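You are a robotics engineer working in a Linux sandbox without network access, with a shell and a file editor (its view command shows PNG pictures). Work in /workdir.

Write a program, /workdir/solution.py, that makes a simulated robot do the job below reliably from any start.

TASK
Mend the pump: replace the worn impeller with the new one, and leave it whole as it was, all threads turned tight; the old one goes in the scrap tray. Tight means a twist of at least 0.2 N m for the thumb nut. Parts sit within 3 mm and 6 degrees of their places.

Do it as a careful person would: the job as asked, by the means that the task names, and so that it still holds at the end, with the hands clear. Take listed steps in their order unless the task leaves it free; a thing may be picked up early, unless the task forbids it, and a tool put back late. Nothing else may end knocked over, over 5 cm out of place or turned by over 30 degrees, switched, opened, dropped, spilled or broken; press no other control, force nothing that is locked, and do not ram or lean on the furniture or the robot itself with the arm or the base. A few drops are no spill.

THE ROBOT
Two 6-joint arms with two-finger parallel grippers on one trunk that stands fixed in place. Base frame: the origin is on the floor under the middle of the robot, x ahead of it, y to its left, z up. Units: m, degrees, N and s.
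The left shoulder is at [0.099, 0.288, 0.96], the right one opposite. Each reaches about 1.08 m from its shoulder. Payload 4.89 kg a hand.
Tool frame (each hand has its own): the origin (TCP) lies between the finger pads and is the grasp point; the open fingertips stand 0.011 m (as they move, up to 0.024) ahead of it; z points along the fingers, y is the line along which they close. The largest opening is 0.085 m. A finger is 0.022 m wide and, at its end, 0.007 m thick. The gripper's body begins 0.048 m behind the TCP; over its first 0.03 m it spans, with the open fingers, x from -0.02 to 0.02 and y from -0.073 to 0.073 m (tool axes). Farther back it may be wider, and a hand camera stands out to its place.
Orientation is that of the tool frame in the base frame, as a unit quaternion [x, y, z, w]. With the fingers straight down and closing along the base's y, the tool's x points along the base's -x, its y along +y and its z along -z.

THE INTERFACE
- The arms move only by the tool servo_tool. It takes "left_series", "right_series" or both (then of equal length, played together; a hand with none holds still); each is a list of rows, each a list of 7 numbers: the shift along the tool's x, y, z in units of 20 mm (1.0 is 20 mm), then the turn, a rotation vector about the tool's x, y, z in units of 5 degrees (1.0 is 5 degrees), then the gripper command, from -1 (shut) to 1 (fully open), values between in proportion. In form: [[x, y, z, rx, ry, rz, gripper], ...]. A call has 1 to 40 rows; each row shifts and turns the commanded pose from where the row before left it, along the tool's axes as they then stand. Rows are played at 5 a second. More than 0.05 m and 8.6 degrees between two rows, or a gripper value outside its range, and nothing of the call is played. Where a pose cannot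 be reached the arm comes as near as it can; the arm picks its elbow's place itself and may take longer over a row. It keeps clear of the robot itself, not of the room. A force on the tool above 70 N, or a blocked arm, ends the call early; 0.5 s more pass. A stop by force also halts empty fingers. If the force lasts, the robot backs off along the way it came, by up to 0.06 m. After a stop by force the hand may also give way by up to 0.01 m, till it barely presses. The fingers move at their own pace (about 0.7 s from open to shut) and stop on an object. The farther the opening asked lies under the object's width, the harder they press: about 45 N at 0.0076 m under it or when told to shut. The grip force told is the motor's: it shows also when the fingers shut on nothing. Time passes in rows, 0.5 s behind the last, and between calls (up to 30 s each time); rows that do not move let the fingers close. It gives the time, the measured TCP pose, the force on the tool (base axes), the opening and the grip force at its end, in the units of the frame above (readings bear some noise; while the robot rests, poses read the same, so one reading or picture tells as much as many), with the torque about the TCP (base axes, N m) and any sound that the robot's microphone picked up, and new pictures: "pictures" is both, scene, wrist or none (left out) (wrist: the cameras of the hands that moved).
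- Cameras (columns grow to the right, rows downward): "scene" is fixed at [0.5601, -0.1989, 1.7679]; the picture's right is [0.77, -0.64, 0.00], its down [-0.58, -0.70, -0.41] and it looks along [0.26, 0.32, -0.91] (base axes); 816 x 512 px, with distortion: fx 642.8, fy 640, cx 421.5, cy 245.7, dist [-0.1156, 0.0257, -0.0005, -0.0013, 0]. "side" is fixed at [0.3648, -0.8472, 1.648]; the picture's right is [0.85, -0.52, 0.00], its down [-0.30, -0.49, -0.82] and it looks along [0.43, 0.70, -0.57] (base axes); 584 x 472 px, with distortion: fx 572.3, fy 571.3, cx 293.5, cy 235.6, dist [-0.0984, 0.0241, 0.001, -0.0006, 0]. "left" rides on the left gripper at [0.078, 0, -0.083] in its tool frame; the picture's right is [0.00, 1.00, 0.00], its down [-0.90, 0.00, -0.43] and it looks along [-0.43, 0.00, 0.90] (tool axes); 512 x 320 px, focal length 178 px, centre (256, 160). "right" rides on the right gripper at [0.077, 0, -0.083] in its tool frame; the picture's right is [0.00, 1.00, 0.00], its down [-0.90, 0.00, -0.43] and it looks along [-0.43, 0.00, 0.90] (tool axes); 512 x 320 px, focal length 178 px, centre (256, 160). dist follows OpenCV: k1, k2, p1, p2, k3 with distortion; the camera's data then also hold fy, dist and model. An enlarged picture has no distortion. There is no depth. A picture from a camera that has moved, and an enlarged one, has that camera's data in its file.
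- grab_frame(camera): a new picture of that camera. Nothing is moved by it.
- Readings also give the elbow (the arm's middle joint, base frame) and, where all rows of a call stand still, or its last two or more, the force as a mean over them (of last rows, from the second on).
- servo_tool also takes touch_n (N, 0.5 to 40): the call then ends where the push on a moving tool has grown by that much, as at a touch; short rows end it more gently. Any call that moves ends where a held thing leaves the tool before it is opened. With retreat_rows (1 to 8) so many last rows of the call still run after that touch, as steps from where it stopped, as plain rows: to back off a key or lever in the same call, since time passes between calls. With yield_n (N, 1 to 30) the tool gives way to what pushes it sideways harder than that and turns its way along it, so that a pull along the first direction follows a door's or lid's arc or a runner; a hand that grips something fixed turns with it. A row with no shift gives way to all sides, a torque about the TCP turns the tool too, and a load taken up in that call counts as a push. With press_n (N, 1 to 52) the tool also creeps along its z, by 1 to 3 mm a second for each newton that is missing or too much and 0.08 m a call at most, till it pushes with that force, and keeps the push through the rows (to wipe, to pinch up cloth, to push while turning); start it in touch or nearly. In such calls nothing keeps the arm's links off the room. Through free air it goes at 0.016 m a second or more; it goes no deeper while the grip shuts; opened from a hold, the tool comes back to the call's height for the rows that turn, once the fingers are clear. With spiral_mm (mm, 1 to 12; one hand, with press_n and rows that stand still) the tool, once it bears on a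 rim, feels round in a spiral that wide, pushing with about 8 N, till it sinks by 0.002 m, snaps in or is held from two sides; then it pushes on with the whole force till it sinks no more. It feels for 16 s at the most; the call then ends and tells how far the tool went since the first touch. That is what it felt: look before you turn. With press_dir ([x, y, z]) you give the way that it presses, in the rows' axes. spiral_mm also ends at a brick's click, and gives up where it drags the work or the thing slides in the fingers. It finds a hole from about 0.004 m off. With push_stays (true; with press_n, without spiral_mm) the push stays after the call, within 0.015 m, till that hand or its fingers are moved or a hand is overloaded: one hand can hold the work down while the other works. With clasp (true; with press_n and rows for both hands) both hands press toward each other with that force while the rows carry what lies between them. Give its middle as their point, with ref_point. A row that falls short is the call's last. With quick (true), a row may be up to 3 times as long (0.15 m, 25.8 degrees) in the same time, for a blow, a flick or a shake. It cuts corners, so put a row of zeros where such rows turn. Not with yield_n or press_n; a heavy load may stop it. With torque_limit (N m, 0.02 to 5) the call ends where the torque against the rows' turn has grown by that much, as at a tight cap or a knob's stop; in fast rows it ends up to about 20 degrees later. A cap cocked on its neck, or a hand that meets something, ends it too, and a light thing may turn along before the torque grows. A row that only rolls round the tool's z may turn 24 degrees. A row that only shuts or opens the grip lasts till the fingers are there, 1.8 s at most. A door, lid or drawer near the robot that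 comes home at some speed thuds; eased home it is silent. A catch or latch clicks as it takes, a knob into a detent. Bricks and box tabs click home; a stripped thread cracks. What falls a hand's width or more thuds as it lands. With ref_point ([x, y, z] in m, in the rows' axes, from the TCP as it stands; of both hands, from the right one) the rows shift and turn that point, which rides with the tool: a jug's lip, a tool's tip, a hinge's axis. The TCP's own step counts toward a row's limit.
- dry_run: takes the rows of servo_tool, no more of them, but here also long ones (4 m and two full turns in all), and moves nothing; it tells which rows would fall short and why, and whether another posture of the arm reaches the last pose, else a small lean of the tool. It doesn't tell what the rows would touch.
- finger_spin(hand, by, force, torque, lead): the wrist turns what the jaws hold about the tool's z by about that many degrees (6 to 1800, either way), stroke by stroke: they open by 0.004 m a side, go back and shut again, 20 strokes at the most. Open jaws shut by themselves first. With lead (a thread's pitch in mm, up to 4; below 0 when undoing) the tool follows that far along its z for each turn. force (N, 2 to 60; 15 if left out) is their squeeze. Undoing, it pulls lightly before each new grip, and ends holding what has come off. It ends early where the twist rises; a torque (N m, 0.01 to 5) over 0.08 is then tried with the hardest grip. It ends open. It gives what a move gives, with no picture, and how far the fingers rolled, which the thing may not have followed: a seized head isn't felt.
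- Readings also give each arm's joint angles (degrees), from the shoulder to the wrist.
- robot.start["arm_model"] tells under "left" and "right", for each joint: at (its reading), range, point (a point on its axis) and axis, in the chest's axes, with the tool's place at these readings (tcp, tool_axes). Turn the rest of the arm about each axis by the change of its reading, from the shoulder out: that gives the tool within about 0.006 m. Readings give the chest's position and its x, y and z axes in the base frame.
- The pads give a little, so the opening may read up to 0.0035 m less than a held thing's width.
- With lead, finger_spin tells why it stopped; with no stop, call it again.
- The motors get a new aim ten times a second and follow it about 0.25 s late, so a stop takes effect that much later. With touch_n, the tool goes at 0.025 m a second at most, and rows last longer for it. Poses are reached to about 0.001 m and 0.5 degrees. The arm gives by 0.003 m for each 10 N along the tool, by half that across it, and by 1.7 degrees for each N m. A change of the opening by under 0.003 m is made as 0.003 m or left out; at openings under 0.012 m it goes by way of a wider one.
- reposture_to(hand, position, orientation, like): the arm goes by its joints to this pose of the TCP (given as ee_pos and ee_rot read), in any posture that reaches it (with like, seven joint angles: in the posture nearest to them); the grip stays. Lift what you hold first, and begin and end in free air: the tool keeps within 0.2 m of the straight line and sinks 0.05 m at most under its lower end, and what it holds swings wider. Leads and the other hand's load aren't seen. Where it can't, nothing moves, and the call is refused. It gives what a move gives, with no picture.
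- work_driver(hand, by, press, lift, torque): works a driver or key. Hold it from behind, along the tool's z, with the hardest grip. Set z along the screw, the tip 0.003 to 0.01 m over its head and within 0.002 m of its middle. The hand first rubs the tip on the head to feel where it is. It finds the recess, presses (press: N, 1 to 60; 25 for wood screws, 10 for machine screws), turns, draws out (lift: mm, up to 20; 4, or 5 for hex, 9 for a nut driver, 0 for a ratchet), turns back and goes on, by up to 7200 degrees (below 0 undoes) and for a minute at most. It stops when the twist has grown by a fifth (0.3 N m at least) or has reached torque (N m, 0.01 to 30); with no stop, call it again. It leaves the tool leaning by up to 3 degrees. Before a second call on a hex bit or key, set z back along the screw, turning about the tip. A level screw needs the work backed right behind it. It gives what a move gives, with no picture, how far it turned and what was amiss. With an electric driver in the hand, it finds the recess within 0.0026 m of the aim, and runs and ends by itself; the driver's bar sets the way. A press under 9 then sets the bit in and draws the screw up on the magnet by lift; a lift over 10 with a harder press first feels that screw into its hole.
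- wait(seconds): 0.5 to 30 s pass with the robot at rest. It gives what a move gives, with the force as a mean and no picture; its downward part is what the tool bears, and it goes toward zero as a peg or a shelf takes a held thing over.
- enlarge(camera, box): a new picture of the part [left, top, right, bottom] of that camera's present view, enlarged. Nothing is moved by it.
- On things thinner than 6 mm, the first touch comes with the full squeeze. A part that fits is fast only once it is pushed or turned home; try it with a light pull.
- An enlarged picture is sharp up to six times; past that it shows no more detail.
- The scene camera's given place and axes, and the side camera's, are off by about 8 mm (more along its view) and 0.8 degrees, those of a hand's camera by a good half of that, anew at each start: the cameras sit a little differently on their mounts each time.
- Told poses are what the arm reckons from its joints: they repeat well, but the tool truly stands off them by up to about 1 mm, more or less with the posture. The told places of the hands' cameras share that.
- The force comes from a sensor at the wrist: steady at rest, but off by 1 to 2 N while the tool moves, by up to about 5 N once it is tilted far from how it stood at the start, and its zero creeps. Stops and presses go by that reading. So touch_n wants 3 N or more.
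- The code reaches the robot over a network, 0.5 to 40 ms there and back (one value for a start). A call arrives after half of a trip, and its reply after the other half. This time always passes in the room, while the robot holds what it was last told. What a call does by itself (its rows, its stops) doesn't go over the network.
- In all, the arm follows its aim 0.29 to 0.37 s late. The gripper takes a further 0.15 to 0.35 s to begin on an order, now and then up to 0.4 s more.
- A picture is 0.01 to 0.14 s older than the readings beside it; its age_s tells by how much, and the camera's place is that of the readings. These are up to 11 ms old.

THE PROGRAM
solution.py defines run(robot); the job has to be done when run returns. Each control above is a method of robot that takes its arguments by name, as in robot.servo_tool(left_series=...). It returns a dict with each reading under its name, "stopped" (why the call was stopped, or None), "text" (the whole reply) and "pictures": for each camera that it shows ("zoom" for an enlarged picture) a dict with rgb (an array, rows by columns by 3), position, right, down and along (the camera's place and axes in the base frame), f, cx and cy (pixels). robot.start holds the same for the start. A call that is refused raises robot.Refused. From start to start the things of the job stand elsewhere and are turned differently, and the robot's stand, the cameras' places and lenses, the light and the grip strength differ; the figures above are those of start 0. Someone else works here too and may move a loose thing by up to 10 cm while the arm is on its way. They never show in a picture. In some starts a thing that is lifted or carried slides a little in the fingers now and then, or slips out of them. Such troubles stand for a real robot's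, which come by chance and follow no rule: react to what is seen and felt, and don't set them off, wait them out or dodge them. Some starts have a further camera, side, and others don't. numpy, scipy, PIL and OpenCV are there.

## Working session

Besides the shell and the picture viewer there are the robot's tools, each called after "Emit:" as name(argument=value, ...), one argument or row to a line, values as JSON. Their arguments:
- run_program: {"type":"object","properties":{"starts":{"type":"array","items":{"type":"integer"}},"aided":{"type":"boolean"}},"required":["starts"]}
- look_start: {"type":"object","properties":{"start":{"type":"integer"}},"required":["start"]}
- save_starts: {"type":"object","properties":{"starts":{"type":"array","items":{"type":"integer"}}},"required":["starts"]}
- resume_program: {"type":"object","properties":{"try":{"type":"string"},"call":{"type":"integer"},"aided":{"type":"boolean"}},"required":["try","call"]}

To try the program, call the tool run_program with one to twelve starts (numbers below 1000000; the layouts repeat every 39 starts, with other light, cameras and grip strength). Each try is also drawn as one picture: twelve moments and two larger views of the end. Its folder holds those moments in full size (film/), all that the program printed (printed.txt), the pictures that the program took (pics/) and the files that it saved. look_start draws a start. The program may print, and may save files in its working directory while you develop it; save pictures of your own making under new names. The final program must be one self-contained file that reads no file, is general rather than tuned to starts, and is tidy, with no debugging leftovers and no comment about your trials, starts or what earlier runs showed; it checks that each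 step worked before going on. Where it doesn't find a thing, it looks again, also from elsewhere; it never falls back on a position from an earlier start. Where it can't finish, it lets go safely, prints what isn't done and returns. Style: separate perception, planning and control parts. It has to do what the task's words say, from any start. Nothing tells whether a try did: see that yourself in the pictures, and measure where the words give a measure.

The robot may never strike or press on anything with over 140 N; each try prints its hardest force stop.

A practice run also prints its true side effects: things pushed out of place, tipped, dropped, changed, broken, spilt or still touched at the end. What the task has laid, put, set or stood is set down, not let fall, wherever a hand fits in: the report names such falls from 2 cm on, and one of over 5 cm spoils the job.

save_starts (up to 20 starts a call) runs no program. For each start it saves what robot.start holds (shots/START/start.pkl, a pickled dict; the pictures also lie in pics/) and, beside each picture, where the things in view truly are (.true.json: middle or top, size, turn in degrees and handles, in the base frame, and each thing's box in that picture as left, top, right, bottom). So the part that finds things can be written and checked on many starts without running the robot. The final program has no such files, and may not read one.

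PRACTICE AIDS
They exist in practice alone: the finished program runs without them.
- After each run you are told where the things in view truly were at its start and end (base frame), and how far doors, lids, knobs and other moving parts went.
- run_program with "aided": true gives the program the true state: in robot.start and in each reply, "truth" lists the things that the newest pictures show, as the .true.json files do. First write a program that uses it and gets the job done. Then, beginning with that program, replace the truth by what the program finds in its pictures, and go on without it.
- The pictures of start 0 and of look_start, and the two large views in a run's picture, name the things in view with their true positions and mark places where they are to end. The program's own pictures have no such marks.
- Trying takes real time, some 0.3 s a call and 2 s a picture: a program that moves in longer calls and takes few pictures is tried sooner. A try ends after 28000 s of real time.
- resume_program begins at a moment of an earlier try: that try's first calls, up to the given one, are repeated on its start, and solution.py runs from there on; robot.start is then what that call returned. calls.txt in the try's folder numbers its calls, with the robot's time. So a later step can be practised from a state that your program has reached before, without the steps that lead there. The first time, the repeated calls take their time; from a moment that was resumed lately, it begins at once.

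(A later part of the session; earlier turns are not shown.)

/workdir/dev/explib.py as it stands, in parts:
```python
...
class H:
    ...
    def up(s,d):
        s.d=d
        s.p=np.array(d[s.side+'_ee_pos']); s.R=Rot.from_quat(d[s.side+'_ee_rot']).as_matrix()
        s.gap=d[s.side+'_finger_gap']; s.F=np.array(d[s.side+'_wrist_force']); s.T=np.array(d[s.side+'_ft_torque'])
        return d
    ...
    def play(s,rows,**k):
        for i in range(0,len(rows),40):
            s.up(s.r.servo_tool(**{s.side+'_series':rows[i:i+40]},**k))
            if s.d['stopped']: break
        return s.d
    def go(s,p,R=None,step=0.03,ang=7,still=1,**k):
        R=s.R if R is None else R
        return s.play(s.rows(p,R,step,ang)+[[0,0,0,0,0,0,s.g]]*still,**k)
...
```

```bash
cd /workdir; cat runs/008_start1/printed.txt | sed 's/stopped in row.*got//' | cut -c1-190
```

```text
off (0, 0) t 91.2 p [0.8348 0.1207 0.8405] e [ -0.22  -0.05 156.1 ] gap 0.0264 gf 41.2 F [0.  0.1 0.5] T [ 0.04 -0.05  0.01] q6 168.0 stop  []
off (0.001, 0) t 95.3 p [0.8356 0.1203 0.8471] e [ -0.09  -0.14 156.1 ] gap 0.0264 gf 40.4 F [-0.5  0.  -0.5] T [0.03 0.06 0.01] q6 168.0 stop  []
off (0.002, 0) t 99.1 p [0.8373 0.1197 0.8494] e [ -0.09  -0.14 156.1 ] gap 0.0264 gf 40.6 F [ 0.3 -0.1  1. ] T [0.   0.03 0.  ] q6 168.0 stop  []
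off (0, -0.002) t 103.1 p [0.8357 0.1191 0.8484] e [ -0.09  -0.14 156.1 ] gap 0.0264 gf 40.3 F [-0.2  1.   0.3] T [ 0.04 -0.02  0.01] q6 168.1 stop  []
off (0.003, 0) t 107.1 p [0.8372 0.1201 0.8487] e [  0.02  -0.11 156.1 ] gap 0.0264 gf 40.9 F [ 0.1 -0.4  0.2] T [-0.02  0.09  0.01] q6 168.0 stop  []
off (0, 0) t 111.9 p [0.8346 0.1207 0.8404] e [ -0.11  -0.02 156.1 ] gap 0.0264 gf 40.9 F [0.3 0.  0.9] T [0.   0.02 0.  ] q6 168.0 stop  []
on t 115.5 p [0.8348 0.1206 0.8408] e [ -0.09  -0.14 156.1 ] gap 0.0264 gf 41.1 F [0.5 0.3 0.7] T [-0.06  0.03  0.  ] q6 168.0 stop  []
rolled t 119.6 p [0.8346 0.1203 0.8398] e [  0.    -0.23 179.77] gap 0.0264 gf 40.8 F [0.4 0.5 2.7] T [-0.01  0.05  0.02] q6 -168.3 stop None []
pull t 120.9 p [0.8346 0.1204 0.8398] e [   0.11   -0.23 -179.89] gap 0.0264 gf 40.9 F [0.5 0.5 0.6] T [-0.08  0.05  0.  ] q6 -168.1 stop None []
rolled t 129.6 p [0.8349 0.1203 0.8383] e [  -0.     -0.11 -179.89] gap 0.0264 gf 40.5 F [ 0.9 -0.2  0.8] T [0.07 0.06 0.03] q6 -168.0 stop None []
pull t 130.9 p [0.8349 0.1203 0.8383] e [  -0.     -0.11 -179.89] gap 0.0264 gf 39.5 F [ 0.9 -0.2  0.7] T [0.08 0.12 0.  ] q6 -168.0 stop None []
rolled t 139.6 p [0.8349 0.1202 0.8373] e [  -0.11   -0.11 -179.77] gap 0.0267 gf 41.6 F [1.1 0.6 2.4] T [0.04 0.13 0.01] q6 -167.9 stop None []
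pull t 140.9 p [0.8349 0.1202 0.8373] e [  -0.11   -0.11 -179.66] gap 0.0267 gf 42.0 F [ 1.3 -0.4  0.6] T [ 0.07  0.14 -0.03] q6 -167.8 stop None []
rolled t 149.4 p [0.8348 0.1202 0.8359] e [  -0.23   -0.11 -179.89] gap 0.0267 gf 44.9 F [0.5 0.7 2.2] T [0.03 0.06 0.02] q6 -168.0 stop None []
pull t 150.8 p [0.8348 0.1202 0.8359] e [  -0.11   -0.11 -179.77] gap 0.0267 gf 44.9 F [ 0.6  0.  -0.1] T [ 0.02  0.04 -0.02] q6 -167.9 stop None []
rolled t 159.3 p [0.8351 0.1203 0.8339] e [ -0.11   0.11 180.  ] gap 0.0267 gf 43.7 F [ 3.9 -1.4  0.3] T [0.06 0.05 0.01] q6 -168.0 stop None []
pull t 160.6 p [0.8351 0.1203 0.8339] e [ -0.34   0.23 180.  ] gap 0.0267 gf 44.5 F [ 4.5 -0.9  0.5] T [-0.03  0.12  0.03] q6 -168.0 stop None []
back t 166.3 p [0.8346 0.1207 0.8338] e [ -0.11  -0.02 156.21] gap 0.0264 gf 42.7 F [ 0.9  0.1 -0.3] T [0.05 0.03 0.01] q6 168.1 stop None []
step t 167.6 p [0.8349 0.1209 0.834 ] e [ -0.06  -0.15 136.42] gap 0.0264 gf 42.9 F [0.5 0.4 0.1] T [0.04 0.02 0.01] q6 148.3 stop None []
step t 168.9 p [0.8351 0.1211 0.8339] e [ -0.19  -0.12 115.99] gap 0.0264 gf 43.2 F [ 2.4  3.1 -0.3] T [-0.03  0.08  0.04] q6 127.8 stop None []
step t 170.2 p [0.8354 0.1212 0.8339] e [-0.16  0.01 96.  ] gap 0.0264 gf 42.6 F [ 1.7  2.4 -0.1] T [0.01 0.04 0.04] q6 107.8 stop None []
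step t 171.5 p [0.8356 0.1211 0.8337] e [-0.32 -0.04 75.94] gap 0.0264 gf 42.8 F [2.2 2.6 0. ] T [ 0.   -0.02  0.03] q6 87.8 stop None []
step t 172.8 p [0.8359 0.121  0.8336] e [-0.21 -0.15 55.95] gap 0.0264 gf 43.1 F [4.  2.1 0.8] T [-0.2  -0.13  0.03] q6 67.9 stop None []
step t 174.1 p [0.8361 0.1208 0.8336] e [-0.22 -0.29 36.  ] gap 0.0264 gf 42.8 F [5.  0.9 0.8] T [0.01 0.01 0.03] q6 47.8 stop None []
step t 175.4 p [0.8364 0.1208 0.8334] e [-0.05 -0.34 16.1 ] gap 0.0264 gf 43.2 F [3.9 1.5 0.7] T [-0.13 -0.13  0.03] q6 27.9 stop None []
step t 176.8 p [0.8365 0.1205 0.8334] e [-0.1  -0.35 -3.9 ] gap 0.0264 gf 43.0 F [4.4 0.4 1.5] T [0.03 0.   0.02] q6 7.9 stop None []
step t 178.1 p [0.8364 0.12   0.8333] e [ -0.06  -0.25 -24.13] gap 0.0264 gf 43.0 F [6.9 0.  0.4] T [-0.11 -0.09  0.03] q6 -12.3 stop None []
step t 179.4 p [0.8362 0.1198 0.8333] e [ -0.08  -0.4  -44.05] gap 0.0264 gf 42.7 F [ 5.4 -1.6  0.8] T [-0.16 -0.17  0.02] q6 -32.3 stop None []
step t 180.7 p [0.836  0.1197 0.8332] e [ -0.11  -0.47 -64.01] gap 0.0264 gf 42.4 F [ 5.9 -2.7  0.9] T [0.   0.02 0.03] q6 -52.2 stop None []
step t 182.0 p [0.8356 0.1195 0.8334] e [ -0.01  -0.16 -83.84] gap 0.0264 gf 42.6 F [ 3.3 -0.5  1.3] T [0.02 0.13 0.02] q6 -72.0 stop None []
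step t 183.3 p [0.8353 0.1195 0.8334] e [  -0.07   -0.09 -104.13] gap 0.0264 gf 43.0 F [ 3.7 -1.   1. ] T [0.06 0.11 0.02] q6 -92.2 stop None []
step t 184.6 p [0.8352 0.1197 0.8332] e [   0.      0.   -124.05] gap 0.0264 gf 42.6 F [ 2.8 -0.4  2. ] T [0.   0.01 0.04] q6 -112.2 stop None []
step t 185.9 p [0.8349 0.1199 0.8332] e [   0.04    0.11 -143.89] gap 0.0264 gf 43.1 F [ 3.9 -0.2  1.1] T [-0.02  0.11  0.03] q6 -132.0 stop None []
step t 187.2 p [0.8348 0.1202 0.8331] e [   0.02    0.11 -163.9 ] gap 0.0264 gf 42.3 F [0.5 0.3 2.7] T [-0.03  0.09 -0.01] q6 -152.0 stop None []
back t 192.9 p [0.8347 0.1207 0.8324] e [ -0.05   0.22 156.23] gap 0.0267 gf 43.0 F [0.9 2.6 0.2] T [-0.01 -0.03  0.02] q6 168.1 stop None []
step t 194.2 p [0.8349 0.1209 0.8323] e [ -0.04   0.11 136.46] gap 0.0267 gf 42.7 F [1.2 1.3 0.5] T [-0.06  0.09  0.02] q6 148.2 stop None []
step t 195.6 p [0.8351 0.121  0.8322] e [ -0.06   0.1  115.99] gap 0.0267 gf 42.5 F [2.4 2.8 0. ] T [0.   0.08 0.04] q6 127.8 stop None []
step t 196.9 p [0.8353 0.1212 0.8322] e [ 0.    0.   96.16] gap 0.0267 gf 42.6 F [2.  2.9 0.2] T [-0.04  0.01  0.05] q6 107.9 stop None []
step t 198.2 p [0.8356 0.1212 0.8321] e [ 0.09 -0.07 76.51] gap 0.0267 gf 42.5 F [3.  2.5 2.3] T [0.   0.13 0.06] q6 88.3 stop None []
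step t 199.5 p [0.8358 0.121  0.8321] e [ 0.15 -0.21 56.31] gap 0.0267 gf 42.9 F [5.4 0.3 1.6] T [0.04 0.08 0.08] q6 68.2 stop None []
step t 200.8 p [0.8361 0.1207 0.8319] e [ 0.11 -0.04 36.36] gap 0.0267 gf 42.1 F [4.9 0.2 1.3] T [ 0.22 -0.09  0.09] q6 48.2 stop None []
step t 202.1 p [0.8361 0.1204 0.8319] e [ 0.08 -0.24 16.44] gap 0.0267 gf 42.6 F [4.8 0.4 1.7] T [-0.04  0.03  0.09] q6 28.3 stop None []
step t 203.4 p [0.8361 0.1202 0.8318] e [ 0.12 -0.23 -3.67] gap 0.0267 gf 42.1 F [4.6 1.1 2.2] T [ 0.16 -0.04  0.1 ] q6 8.2 stop None []
step t 204.7 p [0.8361 0.1202 0.8319] e [  0.09  -0.45 -23.65] gap 0.0267 gf 42.4 F [ 2.9 -0.8  0.9] T [-0.1  -0.15  0.15] q6 -11.7 stop None []
step t 206.1 p [0.836  0.12   0.8318] e [  0.08  -0.21 -43.33] gap 0.0267 gf 42.7 F [ 3.1 -0.7  1.9] T [-0.07 -0.02  0.21] q6 -31.5 stop None []
step t 207.4 p [0.8359 0.1198 0.8318] e [  0.16  -0.04 -63.34] gap 0.0267 gf 42.7 F [ 3.5 -1.2  1.9] T [-0.06 -0.05  0.24] q6 -51.5 stop None []
step t 208.8 p [0.8353 0.1208 0.8315] e [  0.41   0.06 -83.84] gap 0.0264 gf 41.1 F [5.4 1.3 1.2] T [-0.03  0.01  0.09] q6 -71.9 stop None []
step t 210.1 p [0.8355 0.1209 0.8314] e [   0.32    0.04 -103.32] gap 0.0261 gf 40.4 F [7.  0.2 0.2] T [0.01 0.11 0.29] q6 -91.4 stop None []
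step t 211.4 p [0.8354 0.1204 0.8314] e [   0.26    0.25 -123.03] gap 0.0264 gf 40.0 F [ 4.6 -0.6  2.7] T [0.07 0.13 0.41] q6 -111.1 stop None []
step t 212.7 p [0.8348 0.1198 0.831 ] e [   0.18    0.18 -143.38] gap 0.0267 gf 42.1 F [ 3.5 -1.6  1. ] T [-0.06  0.06  0.21] q6 -131.6 stop None []
step t 214.0 p [0.8343 0.1198 0.8307] e [  -0.02   -0.11 -163.2 ] gap 0.0267 gf 41.3 F [-1.1 -0.1  1.1] T [0.18 0.02 0.34] q6 -151.3 stop None []
back t 219.9 p [0.8349 0.1207 0.8302] e [ -0.11  -0.02 156.35] gap 0.0267 gf 45.1 F [ 1.9  1.2 -0.3] T [-0.14  0.14 -0.02] q6 168.2 stop None []
```

```bash
cd /workdir; sed -n 22,27p runs/006_start1/calls.txt; cat > dev/e7.py <<'EOF'
def run(robot):
    L=H(robot,'left'); gs=-1.0; go=0.036/0.085*2-1
    Z=[0,0,0,0,0,0,gs]
    def yaw():
        r=robot.grab_frame(camera='left')
        return [(t['yaw'],t['centre'][2]) for t in r['truth'] if t['name']=='thumb nut' and t['centre'][1]>0.1]
    def sh(tag): print(tag,'q6',L.d['left_joint angles'][6],'Tz',L.T[2],'gap',L.gap,'gf',L.d['left_grasp_force'],'F',L.F,yaw(),[l for l in L.d['text'].split('\n') if not l.startswith(('left','right','chest','time'))])
    L.g=go; L.play([[0,0,0,0,0,-23/5,go]]*7); L.go([0.8352,0.1203,0.828],step=0.005,still=2); sh('start')
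    L.play([Z]*3); L.g=gs; sh('grip')
    for j in range(8):
        L.play([[0,0,0,0,0,10/5,gs]]+[Z]*2); sh('tighten')
    for j in range(14):
        L.play([[0,0,0,0,0,-(5 if j<4 else 20)/5,gs]]+[Z]*2); sh('undo')
    L.play([[0,0,0,0,0,0,go]]+[[0,0,0,0,0,20/5,go]]*7); L.g=go
    for tq in (0.25,0.4,1.0):
        L.up(robot.finger_spin(hand='left',by=400,force=30,torque=tq,lead=1.0)); sh(f'spin {tq} t={L.d["time"]}')
EOF
cat dev/explib.py dev/e7.py > solution.py
```

```text
22 25.8 s servo_tool
23 27.5 s servo_tool
24 28.6 s servo_tool
25 30.2 s servo_tool
26 34.9 s servo_tool
27 43.6 s servo_tool
```

Emit:
resume_program(
  try="006_start1",
  call=25,
  aided=true,
)

```text
start 1: the program ran to its end; ended at 142 s after 56 calls; force stops 0; side effects: none; picture: runs/009_start1/film.png
truly, at the start (base frame, m): new impeller middle [0.673, -0.09, 0.739], turned -26.0 degrees; pump cover middle [0.829, 0.06, 0.821], turned -90.0 degrees; thumb nut middle [0.835, 0.12, 0.809], turned -90.0 degrees; thumb nut middle [0.835, 0.0, 0.809], turned -90.0 degrees; scrap tray top [0.855, -0.158, 0.729], turned 157.0 degrees; scrap tray middle [0.855, -0.158, 0.737], turned 157.0 degrees
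truly, at the end (base frame, m): new impeller middle [0.673, -0.09, 0.739], turned -26.0 degrees; pump cover middle [0.828, 0.06, 0.821], turned -90.0 degrees; thumb nut middle [0.835, 0.12, 0.809], turned 173.0 degrees; thumb nut middle [0.835, 0.0, 0.809], turned -90.0 degrees; scrap tray top [0.855, -0.158, 0.729], turned 157.0 degrees; scrap tray middle [0.855, -0.158, 0.737], turned 157.0 degrees; leaflet middle [1.137, 0.003, 0.858], turned -80.0 degrees; hose clamps box middle [1.205, 0.35, 0.75], turned -78.0 degrees
start q6 -7.2 Tz 0.0 gap 0.0363 gf 0.1 F [0.4 0.2 0. ] [(-90.0, 0.809)] []
grip q6 -7.1 Tz 0.0 gap 0.0267 gf 44.7 F [0.1 1.8 0.4] [(-90.0, 0.809)] []
tighten q6 -16.8 Tz 0.08 gap 0.0267 gf 45.0 F [0.7 1.4 0.1] [(-100.0, 0.809)] []
tighten q6 -26.9 Tz 0.05 gap 0.0267 gf 45.1 F [ 1.9  0.4 -0.2] [(-110.0, 0.809)] []
tighten q6 -37.0 Tz 0.1 gap 0.0267 gf 44.9 F [2.1 2.9 0.3] [(-120.0, 0.809)] []
tighten q6 -46.7 Tz 0.12 gap 0.0267 gf 44.6 F [ 2.   3.  -0.4] [(-129.0, 0.809)] []
tighten q6 -56.7 Tz 0.14 gap 0.0267 gf 44.2 F [1.7 3.4 0.6] [(-139.0, 0.809)] []
tighten q6 -66.9 Tz 0.12 gap 0.0264 gf 44.9 F [2.  1.9 0.3] [(-142.0, 0.809)] []
tighten q6 -76.7 Tz 0.17 gap 0.0261 gf 45.3 F [ 5.6 -0.8  0.1] [(-149.0, 0.809)] []
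tighten q6 -86.7 Tz 0.2 gap 0.0261 gf 44.6 F [-1.2  0.3  0.6] [(-159.0, 0.809)] []
undo q6 -82.4 Tz -0.12 gap 0.0261 gf 45.1 F [ 1.8 -0.6 -0.1] [(-155.0, 0.809)] []
undo q6 -77.4 Tz -0.13 gap 0.0261 gf 45.0 F [ 2.   0.2 -0.3] [(-150.0, 0.809)] []
undo q6 -72.4 Tz -0.11 gap 0.0261 gf 44.5 F [ 2.  -1.1  0.5] [(-145.0, 0.809)] []
undo q6 -67.3 Tz -0.13 gap 0.0261 gf 44.6 F [1.  1.3 0.2] [(-140.0, 0.809)] []
undo q6 -47.2 Tz -0.07 gap 0.0261 gf 44.7 F [-1.2 -0.8  1.2] [(-120.0, 0.809)] []
undo q6 -27.3 Tz -0.11 gap 0.0261 gf 45.3 F [ 3.7 -1.1 -0.4] [(-100.0, 0.809)] []
undo q6 -7.1 Tz -0.08 gap 0.0261 gf 44.9 F [ 3.8 -2.5  0. ] [(-80.0, 0.809)] []
undo q6 13.0 Tz -0.05 gap 0.0261 gf 45.2 F [ 3.7 -1.9 -1. ] [(-59.0, 0.81)] []
undo q6 32.9 Tz -0.04 gap 0.0261 gf 45.2 F [ 5.4  0.1 -0.1] [(-40.0, 0.81)] []
undo q6 53.1 Tz -0.04 gap 0.0261 gf 44.9 F [ 5.2  0.  -0.8] [(-19.0, 0.81)] []
undo q6 73.2 Tz -0.04 gap 0.0261 gf 45.1 F [ 2.1  3.2 -0.3] [(1.0, 0.81)] []
undo q6 93.2 Tz -0.03 gap 0.0261 gf 44.5 F [1.6 1.9 0.7] [(21.0, 0.81)] []
undo q6 113.1 Tz -0.03 gap 0.0261 gf 44.8 F [1.9 2.4 0.4] [(41.0, 0.81)] []
undo q6 132.9 Tz -0.02 gap 0.0261 gf 45.0 F [1.1 2.3 0.1] [(61.0, 0.81)] []
spin 0.25 t=96.3 q6 9.6 Tz -0.01 gap 0.0399 gf 0.1 F [ 0.4  0.1 -0.4] [(-153.0, 0.809)] ['fingers rolled: 206.0', 'strokes: 4', 'stopped: the twist at the wrist rose to the torque asked for']
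spin 0.4 t=110.3 q6 -13.4 Tz 0.0 gap 0.0389 gf 0.0 F [ 0.3 -0.5 -0.2] [(-177.0, 0.809)] ['fingers rolled: 7.0', 'strokes: 2', 'stopped: the twist at the wrist rose to the torque asked for']
spin 1.0 t=141.6 q6 -33.6 Tz 0.0 gap 0.0393 gf 0.0 F [ 0.5  0.  -0.3] [(173.0, 0.809)] ['fingers rolled: 159.0', 'strokes: 4', 'stopped: it turns too hard, or the strokes slip, at about 0.55 N m']
```

```bash
cd /workdir; cat runs/009_start1/printed.txt | cut -c1-260
```

```text
start q6 -7.2 Tz 0.0 gap 0.0363 gf 0.1 F [0.4 0.2 0. ] [(-90.0, 0.809)] []
grip q6 -7.1 Tz 0.0 gap 0.0267 gf 44.7 F [0.1 1.8 0.4] [(-90.0, 0.809)] []
tighten q6 -16.8 Tz 0.08 gap 0.0267 gf 45.0 F [0.7 1.4 0.1] [(-100.0, 0.809)] []
tighten q6 -26.9 Tz 0.05 gap 0.0267 gf 45.1 F [ 1.9  0.4 -0.2] [(-110.0, 0.809)] []
tighten q6 -37.0 Tz 0.1 gap 0.0267 gf 44.9 F [2.1 2.9 0.3] [(-120.0, 0.809)] []
tighten q6 -46.7 Tz 0.12 gap 0.0267 gf 44.6 F [ 2.   3.  -0.4] [(-129.0, 0.809)] []
tighten q6 -56.7 Tz 0.14 gap 0.0267 gf 44.2 F [1.7 3.4 0.6] [(-139.0, 0.809)] []
tighten q6 -66.9 Tz 0.12 gap 0.0264 gf 44.9 F [2.  1.9 0.3] [(-142.0, 0.809)] []
tighten q6 -76.7 Tz 0.17 gap 0.0261 gf 45.3 F [ 5.6 -0.8  0.1] [(-149.0, 0.809)] []
tighten q6 -86.7 Tz 0.2 gap 0.0261 gf 44.6 F [-1.2  0.3  0.6] [(-159.0, 0.809)] []
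undo q6 -82.4 Tz -0.12 gap 0.0261 gf 45.1 F [ 1.8 -0.6 -0.1] [(-155.0, 0.809)] []
undo q6 -77.4 Tz -0.13 gap 0.0261 gf 45.0 F [ 2.   0.2 -0.3] [(-150.0, 0.809)] []
undo q6 -72.4 Tz -0.11 gap 0.0261 gf 44.5 F [ 2.  -1.1  0.5] [(-145.0, 0.809)] []
undo q6 -67.3 Tz -0.13 gap 0.0261 gf 44.6 F [1.  1.3 0.2] [(-140.0, 0.809)] []
undo q6 -47.2 Tz -0.07 gap 0.0261 gf 44.7 F [-1.2 -0.8  1.2] [(-120.0, 0.809)] []
undo q6 -27.3 Tz -0.11 gap 0.0261 gf 45.3 F [ 3.7 -1.1 -0.4] [(-100.0, 0.809)] []
undo q6 -7.1 Tz -0.08 gap 0.0261 gf 44.9 F [ 3.8 -2.5  0. ] [(-80.0, 0.809)] []
undo q6 13.0 Tz -0.05 gap 0.0261 gf 45.2 F [ 3.7 -1.9 -1. ] [(-59.0, 0.81)] []
undo q6 32.9 Tz -0.04 gap 0.0261 gf 45.2 F [ 5.4  0.1 -0.1] [(-40.0, 0.81)] []
undo q6 53.1 Tz -0.04 gap 0.0261 gf 44.9 F [ 5.2  0.  -0.8] [(-19.0, 0.81)] []
undo q6 73.2 Tz -0.04 gap 0.0261 gf 45.1 F [ 2.1  3.2 -0.3] [(1.0, 0.81)] []
undo q6 93.2 Tz -0.03 gap 0.0261 gf 44.5 F [1.6 1.9 0.7] [(21.0, 0.81)] []
undo q6 113.1 Tz -0.03 gap 0.0261 gf 44.8 F [1.9 2.4 0.4] [(41.0, 0.81)] []
undo q6 132.9 Tz -0.02 gap 0.0261 gf 45.0 F [1.1 2.3 0.1] [(61.0, 0.81)] []
spin 0.25 t=96.3 q6 9.6 Tz -0.01 gap 0.0399 gf 0.1 F [ 0.4  0.1 -0.4] [(-153.0, 0.809)] ['fingers rolled: 206.0', 'strokes: 4', 'stopped: the twist at the wrist rose to the torque asked for']
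spin 0.4 t=110.3 q6 -13.4 Tz 0.0 gap 0.0389 gf 0.0 F [ 0.3 -0.5 -0.2] [(-177.0, 0.809)] ['fingers rolled: 7.0', 'strokes: 2', 'stopped: the twist at the wrist rose to the torque asked for']
spin 1.0 t=141.6 q6 -33.6 Tz 0.0 gap 0.0393 gf 0.0 F [ 0.5  0.  -0.3] [(173.0, 0.809)] ['fingers rolled: 159.0', 'strokes: 4', 'stopped: it turns too hard, or the strokes slip, at about 0.55 N m']
```

```bash
cd /workdir; mkdir -p data/s1; cp runs/006_start1/*.pkl runs/007_start1/*.pkl data/s1/; ls data/s1; python3 - <<'EOF'
import pickle,cv2,numpy as np
ims=[]
for n in ['pump_0','pump_80','pump_160','pump_-80','nut_0','cover_90']:
    d=pickle.load(open(f'data/s1/{n}.pkl','rb')); pic=d['pic']
    M=np.array([pic['right'],pic['down'],pic['along']])
    print(n,pic['f'],pic['cx'],pic['cy'],pic['rgb'].shape,(d['R'].T@(pic['position']-d['p'])).round(4),(M@d['R']).round(4).tolist())
    ims.append(cv2.resize(pic['rgb'][:,:,::-1],(896,560),interpolation=cv2.INTER_CUBIC))
cv2.imwrite('dev/m.png',np.vstack([np.hstack(ims[i:i+2]) for i in (0,2,4)]))
EOF
```

```text
cover_-80.pkl
cover_0.pkl
cover_90.pkl
cover_hand0.pkl
cover_hand1.pkl
cover_in.pkl
covert_0.pkl
full0.pkl
new_-80.pkl
new_0.pkl
new_90.pkl
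new_hand.pkl
new_in.pkl
nut_0.pkl
nut_90.pkl
nut_hand.pkl
nut_over.pkl
old_-80.pkl
old_0.pkl
old_90.pkl
old_hand0.pkl
old_hand1.pkl
oldt_0.pkl
oldt_90.pkl
plate_-80.pkl
plate_0.pkl
plate_90.pkl
plate_hand1.pkl
plate_in.pkl
platet_0.pkl
pump_-160.pkl
pump_-80.pkl
pump_0.pkl
pump_160.pkl
pump_80.pkl
shaft_-80.pkl
shaft_0.pkl
shaft_90.pkl
pump_0 502.1 254.6 271.7 (320, 512, 3) [ 0.0774  0.0006 -0.0819] [[0.0006, 1.0, -0.0002], [-0.903, 0.0004, -0.4299], [-0.4299, 0.0005, 0.9028]]
pump_80 502.1 254.6 268.9 (320, 512, 3) [ 0.0765  0.0008 -0.0822] [[0.002, 0.9999, 0.0006], [-0.9028, 0.0021, -0.4299], [-0.4299, 0.0004, 0.9029]]
pump_160 502.1 257.4 271.7 (320, 512, 3) [ 0.0761 -0.0007 -0.0821] [[0.0008, 1.0001, -0.0], [-0.9027, 0.0007, -0.4302], [-0.4303, 0.0004, 0.9028]]
pump_-80 502.1 254.6 268.9 (320, 512, 3) [ 0.0777 -0.0004 -0.0819] [[0.0012, 1.0, -0.0008], [-0.9029, 0.0007, -0.4298], [-0.4299, 0.0012, 0.9029]]
nut_0 1092.3 252.9 135.4 (320, 512, 3) [ 0.0772  0.0004 -0.0819] [[0.0021, 1.0, -0.0004], [-0.9022, 0.0017, -0.4312], [-0.4312, 0.0012, 0.9022]]
cover_90 480.9 254.6 257.5 (320, 512, 3) [ 0.0759  0.0007 -0.0821] [[0.001, 1.0, -0.0003], [-0.9029, 0.0007, -0.4297], [-0.4298, 0.0007, 0.903]]
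```

View /workdir/dev/m.png

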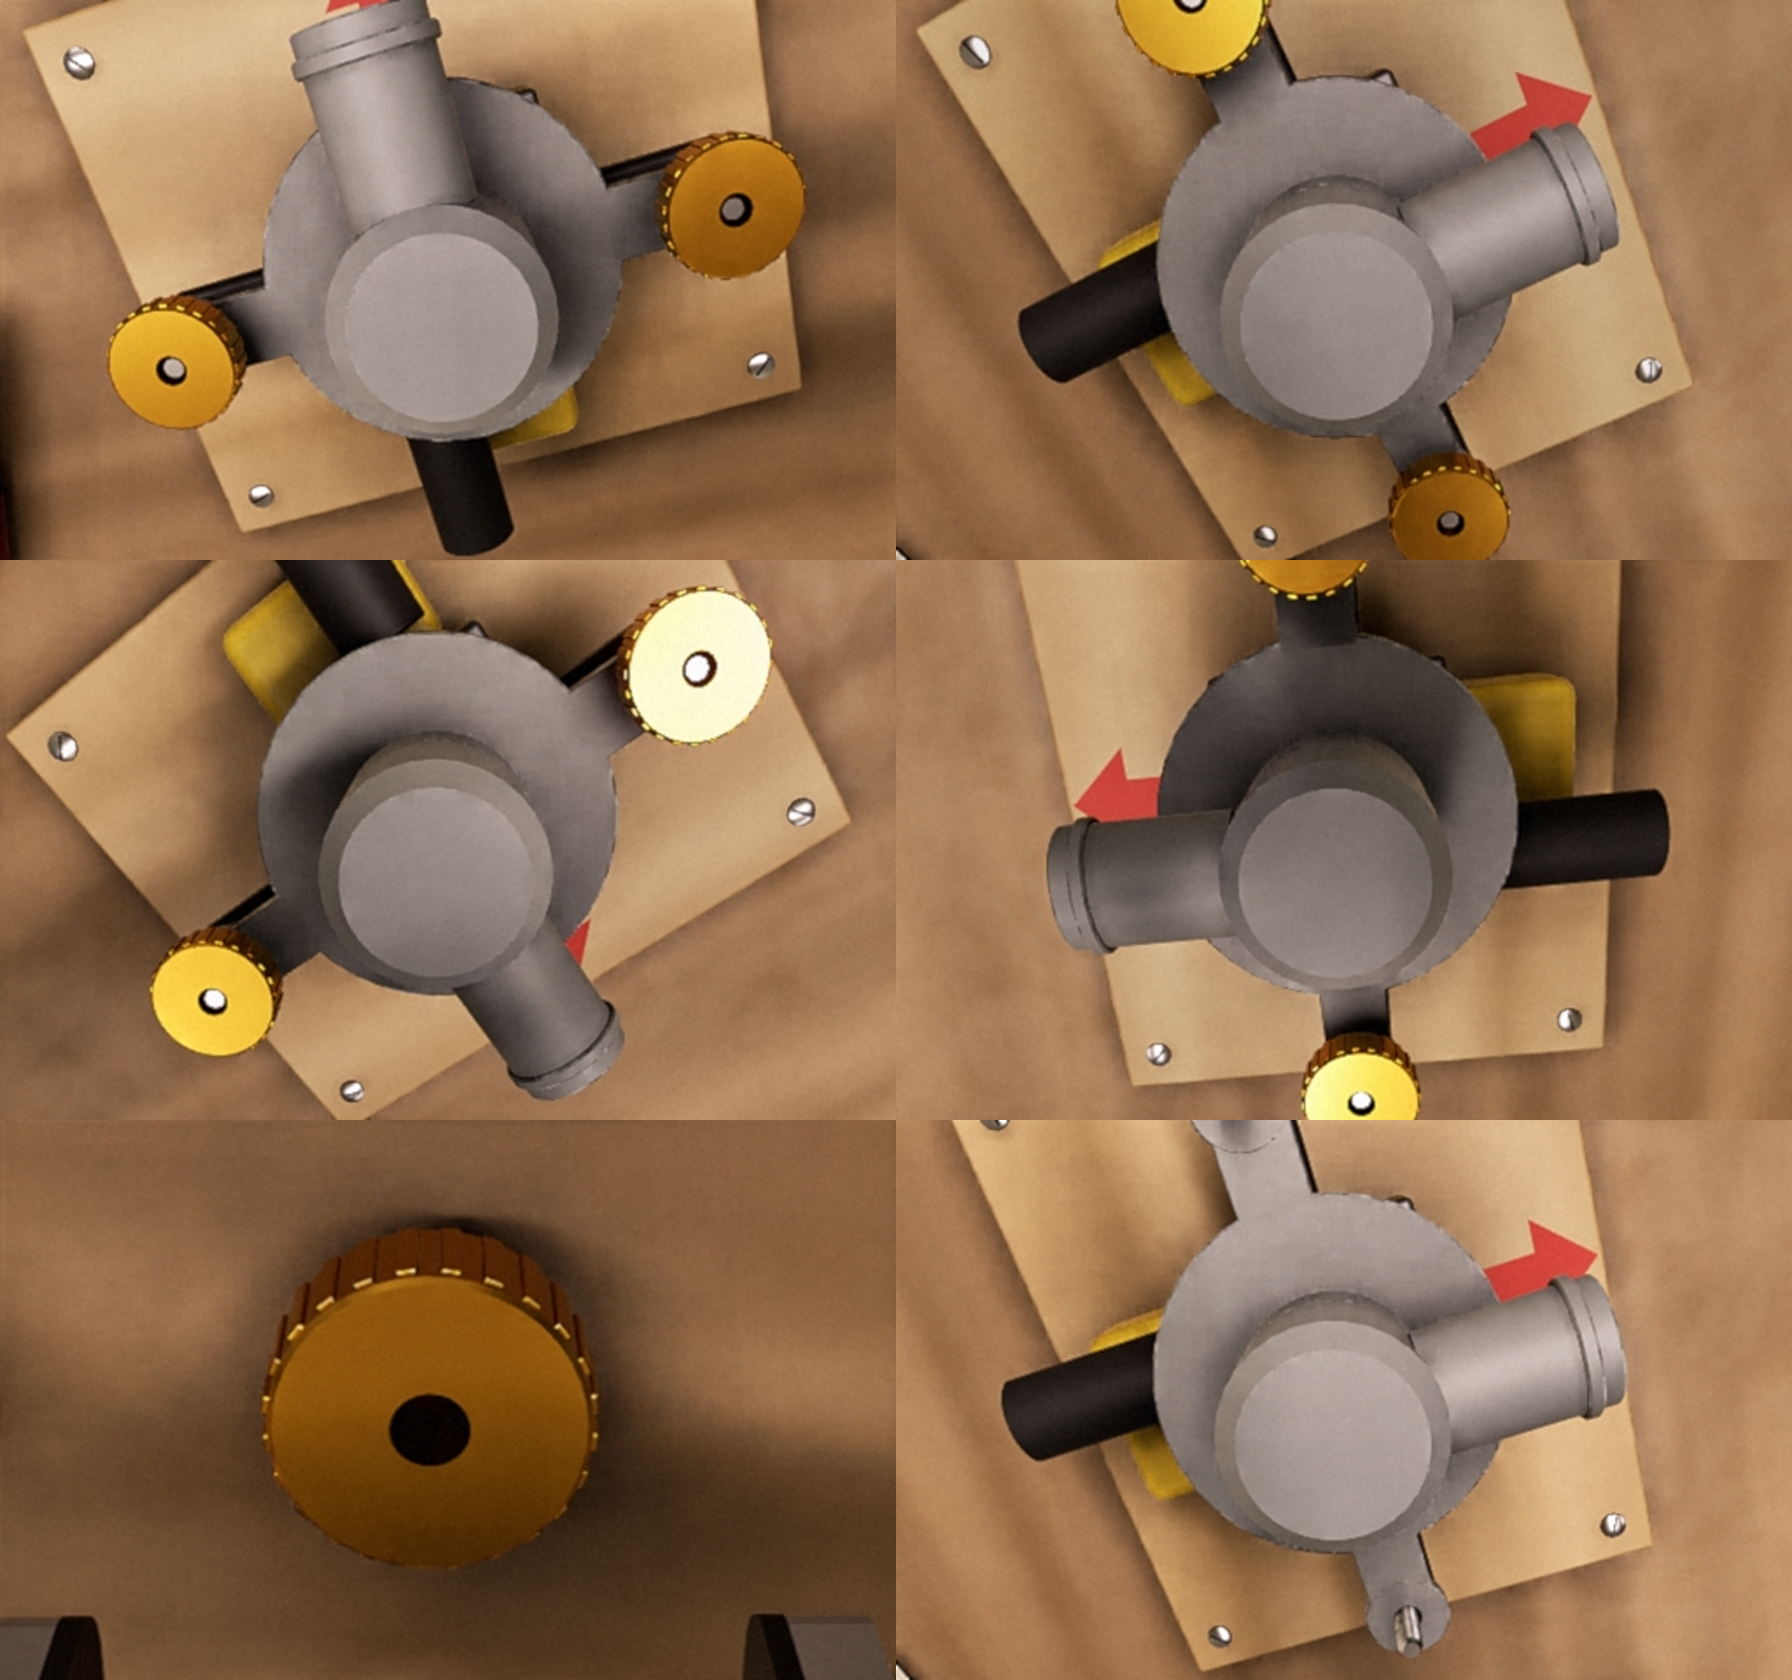

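```bash
cd /workdir; python3 - <<'EOF'
import pickle,glob,numpy as np
np.set_printoptions(precision=2,suppress=True,linewidth=200)
D={f.split('/')[-1][:-4]:pickle.load(open(f,'rb')) for f in sorted(glob.glob('data/s1/*.pkl'))}
from scipy.spatial.transform import Rotation as Rot
Ms=[]
for n,d in D.items():
    pic=d['pic']; M=np.array([pic['right'],pic['down'],pic['along']]); Ms.append(M@d['R'])
Mm=Rot.from_matrix(Ms).mean().as_matrix(); print(Mm.round(4).tolist())
A=[];b=[]
for n,d in D.items():
    pic=d['pic']; M=np.array([pic['right'],pic['down'],pic['along']]); R=M.T@Mm; d['R2']=R
    if abs(d['p'][0]-.835)<.06 and abs(d['p'][1]-.06)<.06:
        A.append(np.hstack([R,np.eye(3)[:,:2]])); b.append(pic['position']-d['p'])
x=np.linalg.lstsq(np.vstack(A),np.hstack(b),rcond=None)[0]; print(x*1000)
for n,d in D.items():
    print(f'{n:12s}',d['p']*1000,(d['pic']['position']-d['p']-d['R2']@x[:3])*1000, np.degrees(Rot.from_matrix(d['R2']@d['R'].T).as_rotvec()))
EOF
```

```text
[[0.0011, 1.0, 0.0], [-0.9025, 0.001, -0.4306], [-0.4306, 0.0004, 0.9025]]
[ 76.92  -0.04 -81.92  -0.28   0.78]
cover_-80    [843.1  31.6 909.7] [-0.49  0.89 -0.18] [ 0.    0.03 -0.05]
cover_0      [864.2  52.9 910. ] [-0.37  0.63 -0.05] [-0.03 -0.01  0.02]
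cover_90     [844.3  88.5 910.3] [-0.41  1.12  0.08] [-0.05  0.04 -0.01]
cover_hand0  [834.9  60.1 846.9] [-0.21  0.51  0.04] [ 0.05 -0.05 -0.03]
cover_hand1  [834.8  60.  898.6] [-0.13  0.8   0.22] [-0.04 -0.04  0.01]
cover_in     [834.3  60.4 909.6] [-0.16  0.64  0.18] [-0.03  0.05 -0.07]
covert_0     [739.7 280.2 859.8] [-0.4   0.63  0.18] [ 0.02 -0.04 -0.08]
full0        [833.6  59.2 919.9] [-0.29  0.88 -0.14] [-0.04 -0.06 -0.06]
new_-80      [ 665.8 -109.1  820.1] [ 0.04  0.74 -0.01] [ 0.07 -0.02  0.04]
new_0        [690.2 -99.3 820. ] [-0.4   0.61  0.07] [-0.02  0.03 -0.01]
new_90       [683.4 -72.8 820.5] [-0.34  0.72 -0.02] [-0.03  0.03 -0.02]
new_hand     [835.6  60.6 878. ] [-0.25  0.7   0.04] [ 0.07 -0.13 -0.05]
new_in       [834.8  60.  879.9] [-0.29  0.86 -0.05] [-0.06 -0.08  0.02]
nut_0        [800.  359.9 805.3] [-0.27  0.55  0.02] [ 0.03 -0.03  0.06]
nut_90       [799.9 360.  805. ] [-0.24  0.75 -0.02] [-0.01 -0.05 -0.06]
nut_hand     [834.9 120.  903. ] [-0.5   0.79  0.21] [ 0.04  0.04 -0.04]
nut_over     [835.3 119.7 850.3] [ 0.02  0.99 -0.46] [0.05 0.   0.03]
old_-80      [846.1  32.4 880.3] [-0.15  0.55  0.14] [0.04 0.05 0.03]
old_0        [864.   52.9 880.5] [-0.3   0.93 -0.07] [ 0.04 -0.07  0.01]
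old_90       [844.   88.6 880.1] [-0.28  0.79 -0.2 ] [-0.03 -0.05  0.06]
old_hand0    [835.3  59.7 818.1] [-0.12  0.63  0.33] [-0.03 -0.01  0.04]
old_hand1    [835.1  59.9 877.7] [-0.23  0.95  0.03] [-0.03 -0.01  0.05]
oldt_0       [709.4  95.7 819.3] [-0.11  0.54 -0.1 ] [-0.01 -0.06 -0.02]
oldt_90      [695.5 119.4 819.8] [-0.21  0.89  0.05] [ 0.01  0.04 -0.04]
plate_-80    [840.4  30.3 899.9] [-0.31  0.84  0.21] [ 0.14 -0.04 -0.08]
plate_0      [864.1  53.4 900.1] [-0.42  1.   -0.19] [ 0.02 -0.03 -0.04]
plate_90     [843.4  88.4 899.8] [-0.1   0.37 -0.14] [ 0.11 -0.09  0.09]
plate_hand1  [835.1  59.4 883.3] [-0.21  0.84  0.03] [ 0.   -0.   -0.07]
plate_in     [836.1  60.  883. ] [-0.32  0.95  0.24] [-0.   -0.02 -0.06]
platet_0     [739.1 423.9 830. ] [-0.26  0.87 -0.02] [-0.05 -0.06  0.05]
pump_-160    [804.8  58.9 920.4] [-0.42  0.65 -0.26] [-0.02 -0.07  0.04]
pump_-80     [832.4  30.1 919.6] [-0.16  0.9  -0.1 ] [ 0.04 -0.05  0.01]
pump_0       [864.3  51.8 920.2] [-0.31  0.78 -0.04] [ 0.02  0.04 -0.03]
pump_160     [809.5  76.8 920.1] [-0.32  0.98  0.14] [-0.01 -0.02 -0.02]
pump_80      [849.   86.9 920.1] [-0.63  0.68  0.2 ] [-0.05 -0.01  0.05]
shaft_-80    [833.   40.6 870.4] [-0.3   0.54  0.07] [ 0.06 -0.1   0.09]
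shaft_0      [854.4  55.3 869.6] [-0.25  0.74 -0.11] [ 0.02 -0.    0.04]
shaft_90     [840.8  79.2 869.6] [-0.38  0.58  0.03] [-0.02  0.02  0.07]
```

```bash
cd /workdir; cat > dev/geo.py <<'EOF'
"""offline geometry identification"""
import numpy as np, cv2, pickle
from scipy.spatial.transform import Rotation as Rot
from scipy.ndimage import map_coordinates
from scipy.optimize import least_squares
np.set_printoptions(precision=3,suppress=True,linewidth=200)
def load(n,s='s1'): return pickle.load(open(f'/workdir/data/{s}/{n}.pkl','rb'))
def cam(pic,d):
    M=np.array([pic['right'],pic['down'],pic['along']]); M=Rot.from_matrix(M).as_matrix()
    return pic['position']*1000+M.T@d[:3], Rot.from_rotvec(np.radians(d[3:])).as_matrix()@M
def proj(pic,d,P):
    o,M=cam(pic,d); q=(P-o)@M.T
    return np.stack([pic['cx']+pic['f']*q[...,0]/q[...,2],pic['cy']+pic['f']*q[...,1]/q[...,2]],-1)-0.5
def circ(x,y,z,r,n=60,a0=0,a1=360):
    a=np.radians(np.linspace(a0,a1,n,endpoint=False))
    return np.c_[x+r*np.cos(a),y+r*np.sin(a),z+0*a],np.c_[-np.sin(a),np.cos(a),0*a]
def seg(a,b,n=20):
    a,b=np.array(a,float),np.array(b,float); t=(np.arange(n)[:,None]+.5)/n
    return a+t*(b-a),np.tile((b-a)/np.linalg.norm(b-a),(n,1))
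def cat(L): return np.vstack([l[0] for l in L]),np.vstack([l[1] for l in L]),np.concatenate([np.full(len(l[0]),i) for i,l in enumerate(L)])
def peaks(img,uv,n,w,thr=2.0):
    s=np.arange(-w-1.5,w+1.6,0.5)
    xy=uv[:,None]+s[None,:,None]*n[:,None]
    pr=cv2.remap(img,xy[...,0].astype('f4'),xy[...,1].astype('f4'),cv2.INTER_CUBIC,borderMode=cv2.BORDER_REPLICATE)
    g=np.linalg.norm(pr[:,2:]-pr[:,:-2],axis=2); s=s[1:-1]
    m=(g[:,1:-1]>=g[:,2:])&(g[:,1:-1]>g[:,:-2])&(g[:,1:-1]>thr)
    off=s[1:-1]+0.25*(g[:,:-2]-g[:,2:])/np.minimum(g[:,:-2]-2*g[:,1:-1]+g[:,2:],-1e-6)
    sc=np.where(m,g[:,1:-1]/(g[:,1:-1]+6)*np.exp(-0.5*(off/w*1.5)**2),0)
    k=sc.argmax(1); i=np.arange(len(k))
    ok=(sc[i,k]>0)&(uv[:,0]>2)&(uv[:,1]>2)&(uv[:,0]<img.shape[1]-3)&(uv[:,1]<img.shape[0]-3)
    return off[i,k],ok,g[i,k+1]
def solve(items,G,free,windows=(8,5,3,2,1.5,1.5)):
    """items: (pic, builder(G)->list of curves); G has 'd0..d5' for the camera"""
    imgs=[cv2.GaussianBlur(p['rgb'].astype('f4'),(0,0),0.8) for p,_ in items]
    D=lambda G:np.array([G[f'd{i}'] for i in range(6)])
    for w in windows:
        tg=[]
        for (p,b),img in zip(items,imgs):
            P,T,_=cat(b(G)); uv=proj(p,D(G),P); t=proj(p,D(G),P+0.01*T)-uv; t/=np.linalg.norm(t,axis=1)[:,None]; n=np.c_[-t[:,1],t[:,0]]
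            off,ok,g=peaks(img,uv,n,w); tg.append((uv+off[:,None]*n,n,ok,g/(g+6)))
        x0=np.array([G[k] for k in free])
        def res(x):
            H=dict(G,**dict(zip(free,x)))
            return np.concatenate([(((proj(p,D(H),cat(b(H))[0])-q)*n).sum(1)*wt)[ok] for (p,b),(q,n,ok,wt) in zip(items,tg)]+[0.05*(x-x0)])
        r=least_squares(res,x0,loss='cauchy',f_scale=max(0.25,w/6),max_nfev=8)
        G.update(zip(free,r.x))
    print('mad px',np.median(np.abs(r.fun)).round(3),{k:round(float(G[k]),2) for k in free})
    return G
def draw(items,G,out='/workdir/dev/m.png',cols=2,k=1.75):
    D=np.array([G[f'd{i}'] for i in range(6)]); T=[]
    for p,b in items:
        im=cv2.resize(p['rgb'][:,:,::-1],None,fx=k,fy=k,interpolation=cv2.INTER_CUBIC)
        for u,v in (proj(p,D,cat(b(G))[0])+.5)*k-.5: cv2.circle(im,(int(u*16),int(v*16)),12,(0,255,0),-1,cv2.LINE_AA,4)
        T.append(im)
    while len(T)%cols: T.append(T[0]*0)
    cv2.imwrite(out,np.vstack([np.hstack(T[i:i+cols]) for i in range(0,len(T),cols)]))
def back(pic,G,u,v,z):
    o,M=cam(pic,np.array([G[f'd{i}'] for i in range(6)])); r=M.T@np.array([(u-pic['cx'])/pic['f'],(v-pic['cy'])/pic['f'],1])
    return o+r*(z-o[2])/r[2]
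def tri(G,obs):
    A=np.zeros((3,3));b=np.zeros(3)
    for pic,u,v in obs:
        o,M=cam(pic,np.array([G[f'd{i}'] for i in range(6)])); r=M.T@np.array([(u-pic['cx'])/pic['f'],(v-pic['cy'])/pic['f'],1]); r/=np.linalg.norm(r)
        Q=np.eye(3)-np.outer(r,r);A+=Q;b+=Q@o
    return np.linalg.solve(A,b)
def place(L,G,k=''):
    R=Rot.from_euler('xyz',[G.get(k+'rx',0),G.get(k+'ry',0),G.get(k+'yaw',0)],degrees=True).as_matrix(); t=np.array([G[k+'x'],G[k+'y'],G[k+'z']])
    return [(P@R.T+t,T@R.T) for P,T in L]
EOF
cat > dev/g1.py <<'EOF'
from geo import *
P={n:load(n)['pic'] for n in ['pump_0','pump_80','pump_160','pump_-80','pump_-160','cover_90','cover_0','cover_-80']}
k=1/1.75
# hand-picked points: nut holes and dome centre
obs=[('pump_0',(0,-60,93),172,369),('pump_0',(0,60,93),736,209),('pump_0',(0,0,121),441,327),
('pump_80',(0,-60,93),1190-896,-2),('pump_80',(0,60,93),1450-896,522),('pump_80',(0,0,121),1336-896,326),
('pump_160',(0,60,93),213,1000-560),('pump_160',(0,-60,93),699,669-560),('pump_160',(0,0,121),436,882-560),
('pump_-80',(0,-60,93),1361-896,1102-560),('pump_-80',(0,0,121),1336-896,882-560)]
def res(x): return np.concatenate([proj(P[n],x[:6],np.array(p)+[x[6],x[7],725])-np.array([u,v])*k for n,p,u,v in obs]+[x[3:6]*.5])
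r=least_squares(res,[0,0,0,0,0,0,835,60]); print(r.x,r.fun)
G={f'd{i}':r.x[i] for i in range(6)}; G.update(x=r.x[6],y=r.x[7],z=725,yaw=0)
C=np.array([G['x'],G['y'],725])
print('corner',tri(G,[(P['pump_0'],800*k,389*k),(P['pump_80'],(1245-896)*k,565*k),(P['pump_160'],8*k,(736-560)*k)])-C)
print('corner',tri(G,[(P['pump_0'],243*k,532*k),(P['pump_80'],(917-896)*k,32*k),(P['pump_-80'],(1602-896)*k,(1046-560)*k)])-C)
print('screw',tri(G,[(P['pump_0'],761*k,366*k),(P['pump_80'],(1265-896)*k,536*k),(P['pump_160'],62*k,(746-560)*k)])-C)
print('screw',tri(G,[(P['pump_80'],(1648-896)*k,370*k),(P['pump_160'],351*k,(1091-560)*k),(P['cover_90'],(1613-896)*k,(1525-1120)*k)])-C)
for n,u,v in [('pump_80',1591-896,97),('pump_80',1517-896,73),('pump_80',1531-896,102),('pump_80',1470-896,133),('pump_80',1691-896,384),('pump_0',23,32),('pump_0',79,62),('pump_0',800,389),('pump_0',243,532)]:
    print(n,back(P[n],G,u*k,v*k,733)-C)
pickle.dump(G,open('G.pkl','wb'))
EOF
cd dev; python3 g1.py
```

```text
[  1.425   3.944   6.302  -1.031   0.082  -0.183 835.297  61.286] [ 0.608  0.008 -0.95  -0.174  0.477  0.352  0.782 -1.675  0.159  0.708 -0.119  0.626  0.477 -0.026 -0.95  -0.278 -0.436  0.068  0.25   0.379 -0.144  0.191 -0.516  0.041 -0.091]
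corner [83.556 97.167 -2.949]
corner [ 82.479 -97.988  -1.232]
screw [71.193 86.182 -0.301]
screw [-70.204  86.954  -1.911]
pump_80 [-78.461  -1.091   8.   ]
pump_80 [-62.167 -15.768   8.   ]
pump_80 [-63.001  -7.177   8.   ]
pump_80 [-44.62   -7.127   8.   ]
pump_80 [-79.15   92.408   8.   ]
pump_0 [-80.908 -95.368   8.   ]
pump_0 [-70.03 -84.06   8.  ]
pump_0 [78.766 94.264  8.   ]
pump_0 [ 78.237 -94.438   8.   ]
```

```bash
cd /workdir/dev; cat > g2.py <<'EOF'
from geo import *
G=pickle.load(open('G.pkl','rb'))
G.update(bx=80,by=95,bz=8,sx=70,sy=85,sr=4,sz=8.3,ny=60,nz=93,nh=3.1,nr=12.3,dz=121,dr=17.5,dr2=21,dz2=117.5,fr=38,fz=76,cx=0,cy=0,cz=0,cyaw=0,
  at=-78,ah=-61,aw=15,aw2=6.5)
def base(G):
    bx,by,bz=G['bx'],G['by'],G['bz']
    c=[(bx,by,bz),(-bx,by,bz),(-bx,-by,bz),(bx,-by,bz)]
    L=[seg(c[i],c[(i+1)%4],30) for i in range(4)]
    L+=[circ(a*G['sx'],b*G['sy'],G['sz'],G['sr'],12) for a in(-1,1) for b in(-1,1)]
    for s in(-1,1):
        L+=[seg((G['at'],0,bz),(G['ah'],s*G['aw'],bz),8),seg((G['ah'],s*G['aw'],bz),(G['ah'],s*G['aw2'],bz),4),seg((G['ah'],s*G['aw2'],bz),(G['ah']+12,s*G['aw2'],bz),5)]
    return L
def cover(G):
    return place([circ(0,0,G['dz'],G['dr']),circ(0,0,G['dz2'],G['dr2']),circ(0,0,G['fz'],G['fr'],80)],G,'c')
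def nuts(G): return [circ(0,s*G['ny'],G['nz'],r,n) for s in(-1,1) for r,n in((G['nh'],24),(G['nr'],40))]
whole=lambda G:place(base(G)+cover(G)+nuts(G),G)
nonut=lambda G:place(base(G)+cover(G),G)
if __name__=='__main__':
    items=[(load(n)['pic'],whole) for n in ['pump_0','pump_80','pump_160','pump_-80','pump_-160']]+[(load(n)['pic'],nonut) for n in['cover_90','cover_0','cover_-80']]
    D=[f'd{i}' for i in range(6)]
    solve(items,G,D+['x','y','yaw','bx','by','sx','sy','at','ah','aw','aw2'],(8,6,4,3))
    solve(items,G,D+['x','y','yaw','bx','by','bz','sx','sy','sr','sz','ny','nh','nr','dz','dr','dr2','dz2','fr','fz','cx','cy','at','ah','aw','aw2'],(4,3,2,2,1.5,1.5))
    draw(items[:4],G); pickle.dump(G,open('G2.pkl','wb'))
EOF
time python3 g2.py
```

```text
mad px 0.469 {'d0': -0.95, 'd1': 1.42, 'd2': 6.02, 'd3': -0.28, 'd4': -1.31, 'd5': 2.52, 'x': 835.36, 'y': 61.23, 'yaw': 3.01, 'bx': 79.88, 'by': 94.96, 'sx': 68.57, 'sy': 83.97, 'at': -78.63, 'ah': -61.58, 'aw': 14.95, 'aw2': 5.87}
mad px 0.253 {'d0': 1.73, 'd1': 0.94, 'd2': 5.66, 'd3': -0.13, 'd4': 0.27, 'd5': -0.9, 'x': 835.43, 'y': 61.24, 'yaw': -0.78, 'bx': 79.69, 'by': 94.75, 'bz': 8.88, 'sx': 68.22, 'sy': 83.27, 'sr': 3.93, 'sz': 10.44, 'ny': 60.36, 'nh': 3.21, 'nr': 13.13, 'dz': 120.87, 'dr': 17.12, 'dr2': 21.14, 'dz2': 116.78, 'fr': 38.43, 'fz': 74.53, 'cx': -0.22, 'cy': -0.13, 'at': -78.45, 'ah': -61.48, 'aw': 15.03, 'aw2': 5.92}
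real	0m11.032s
user	0m17.488s
sys	0m0.064s
```

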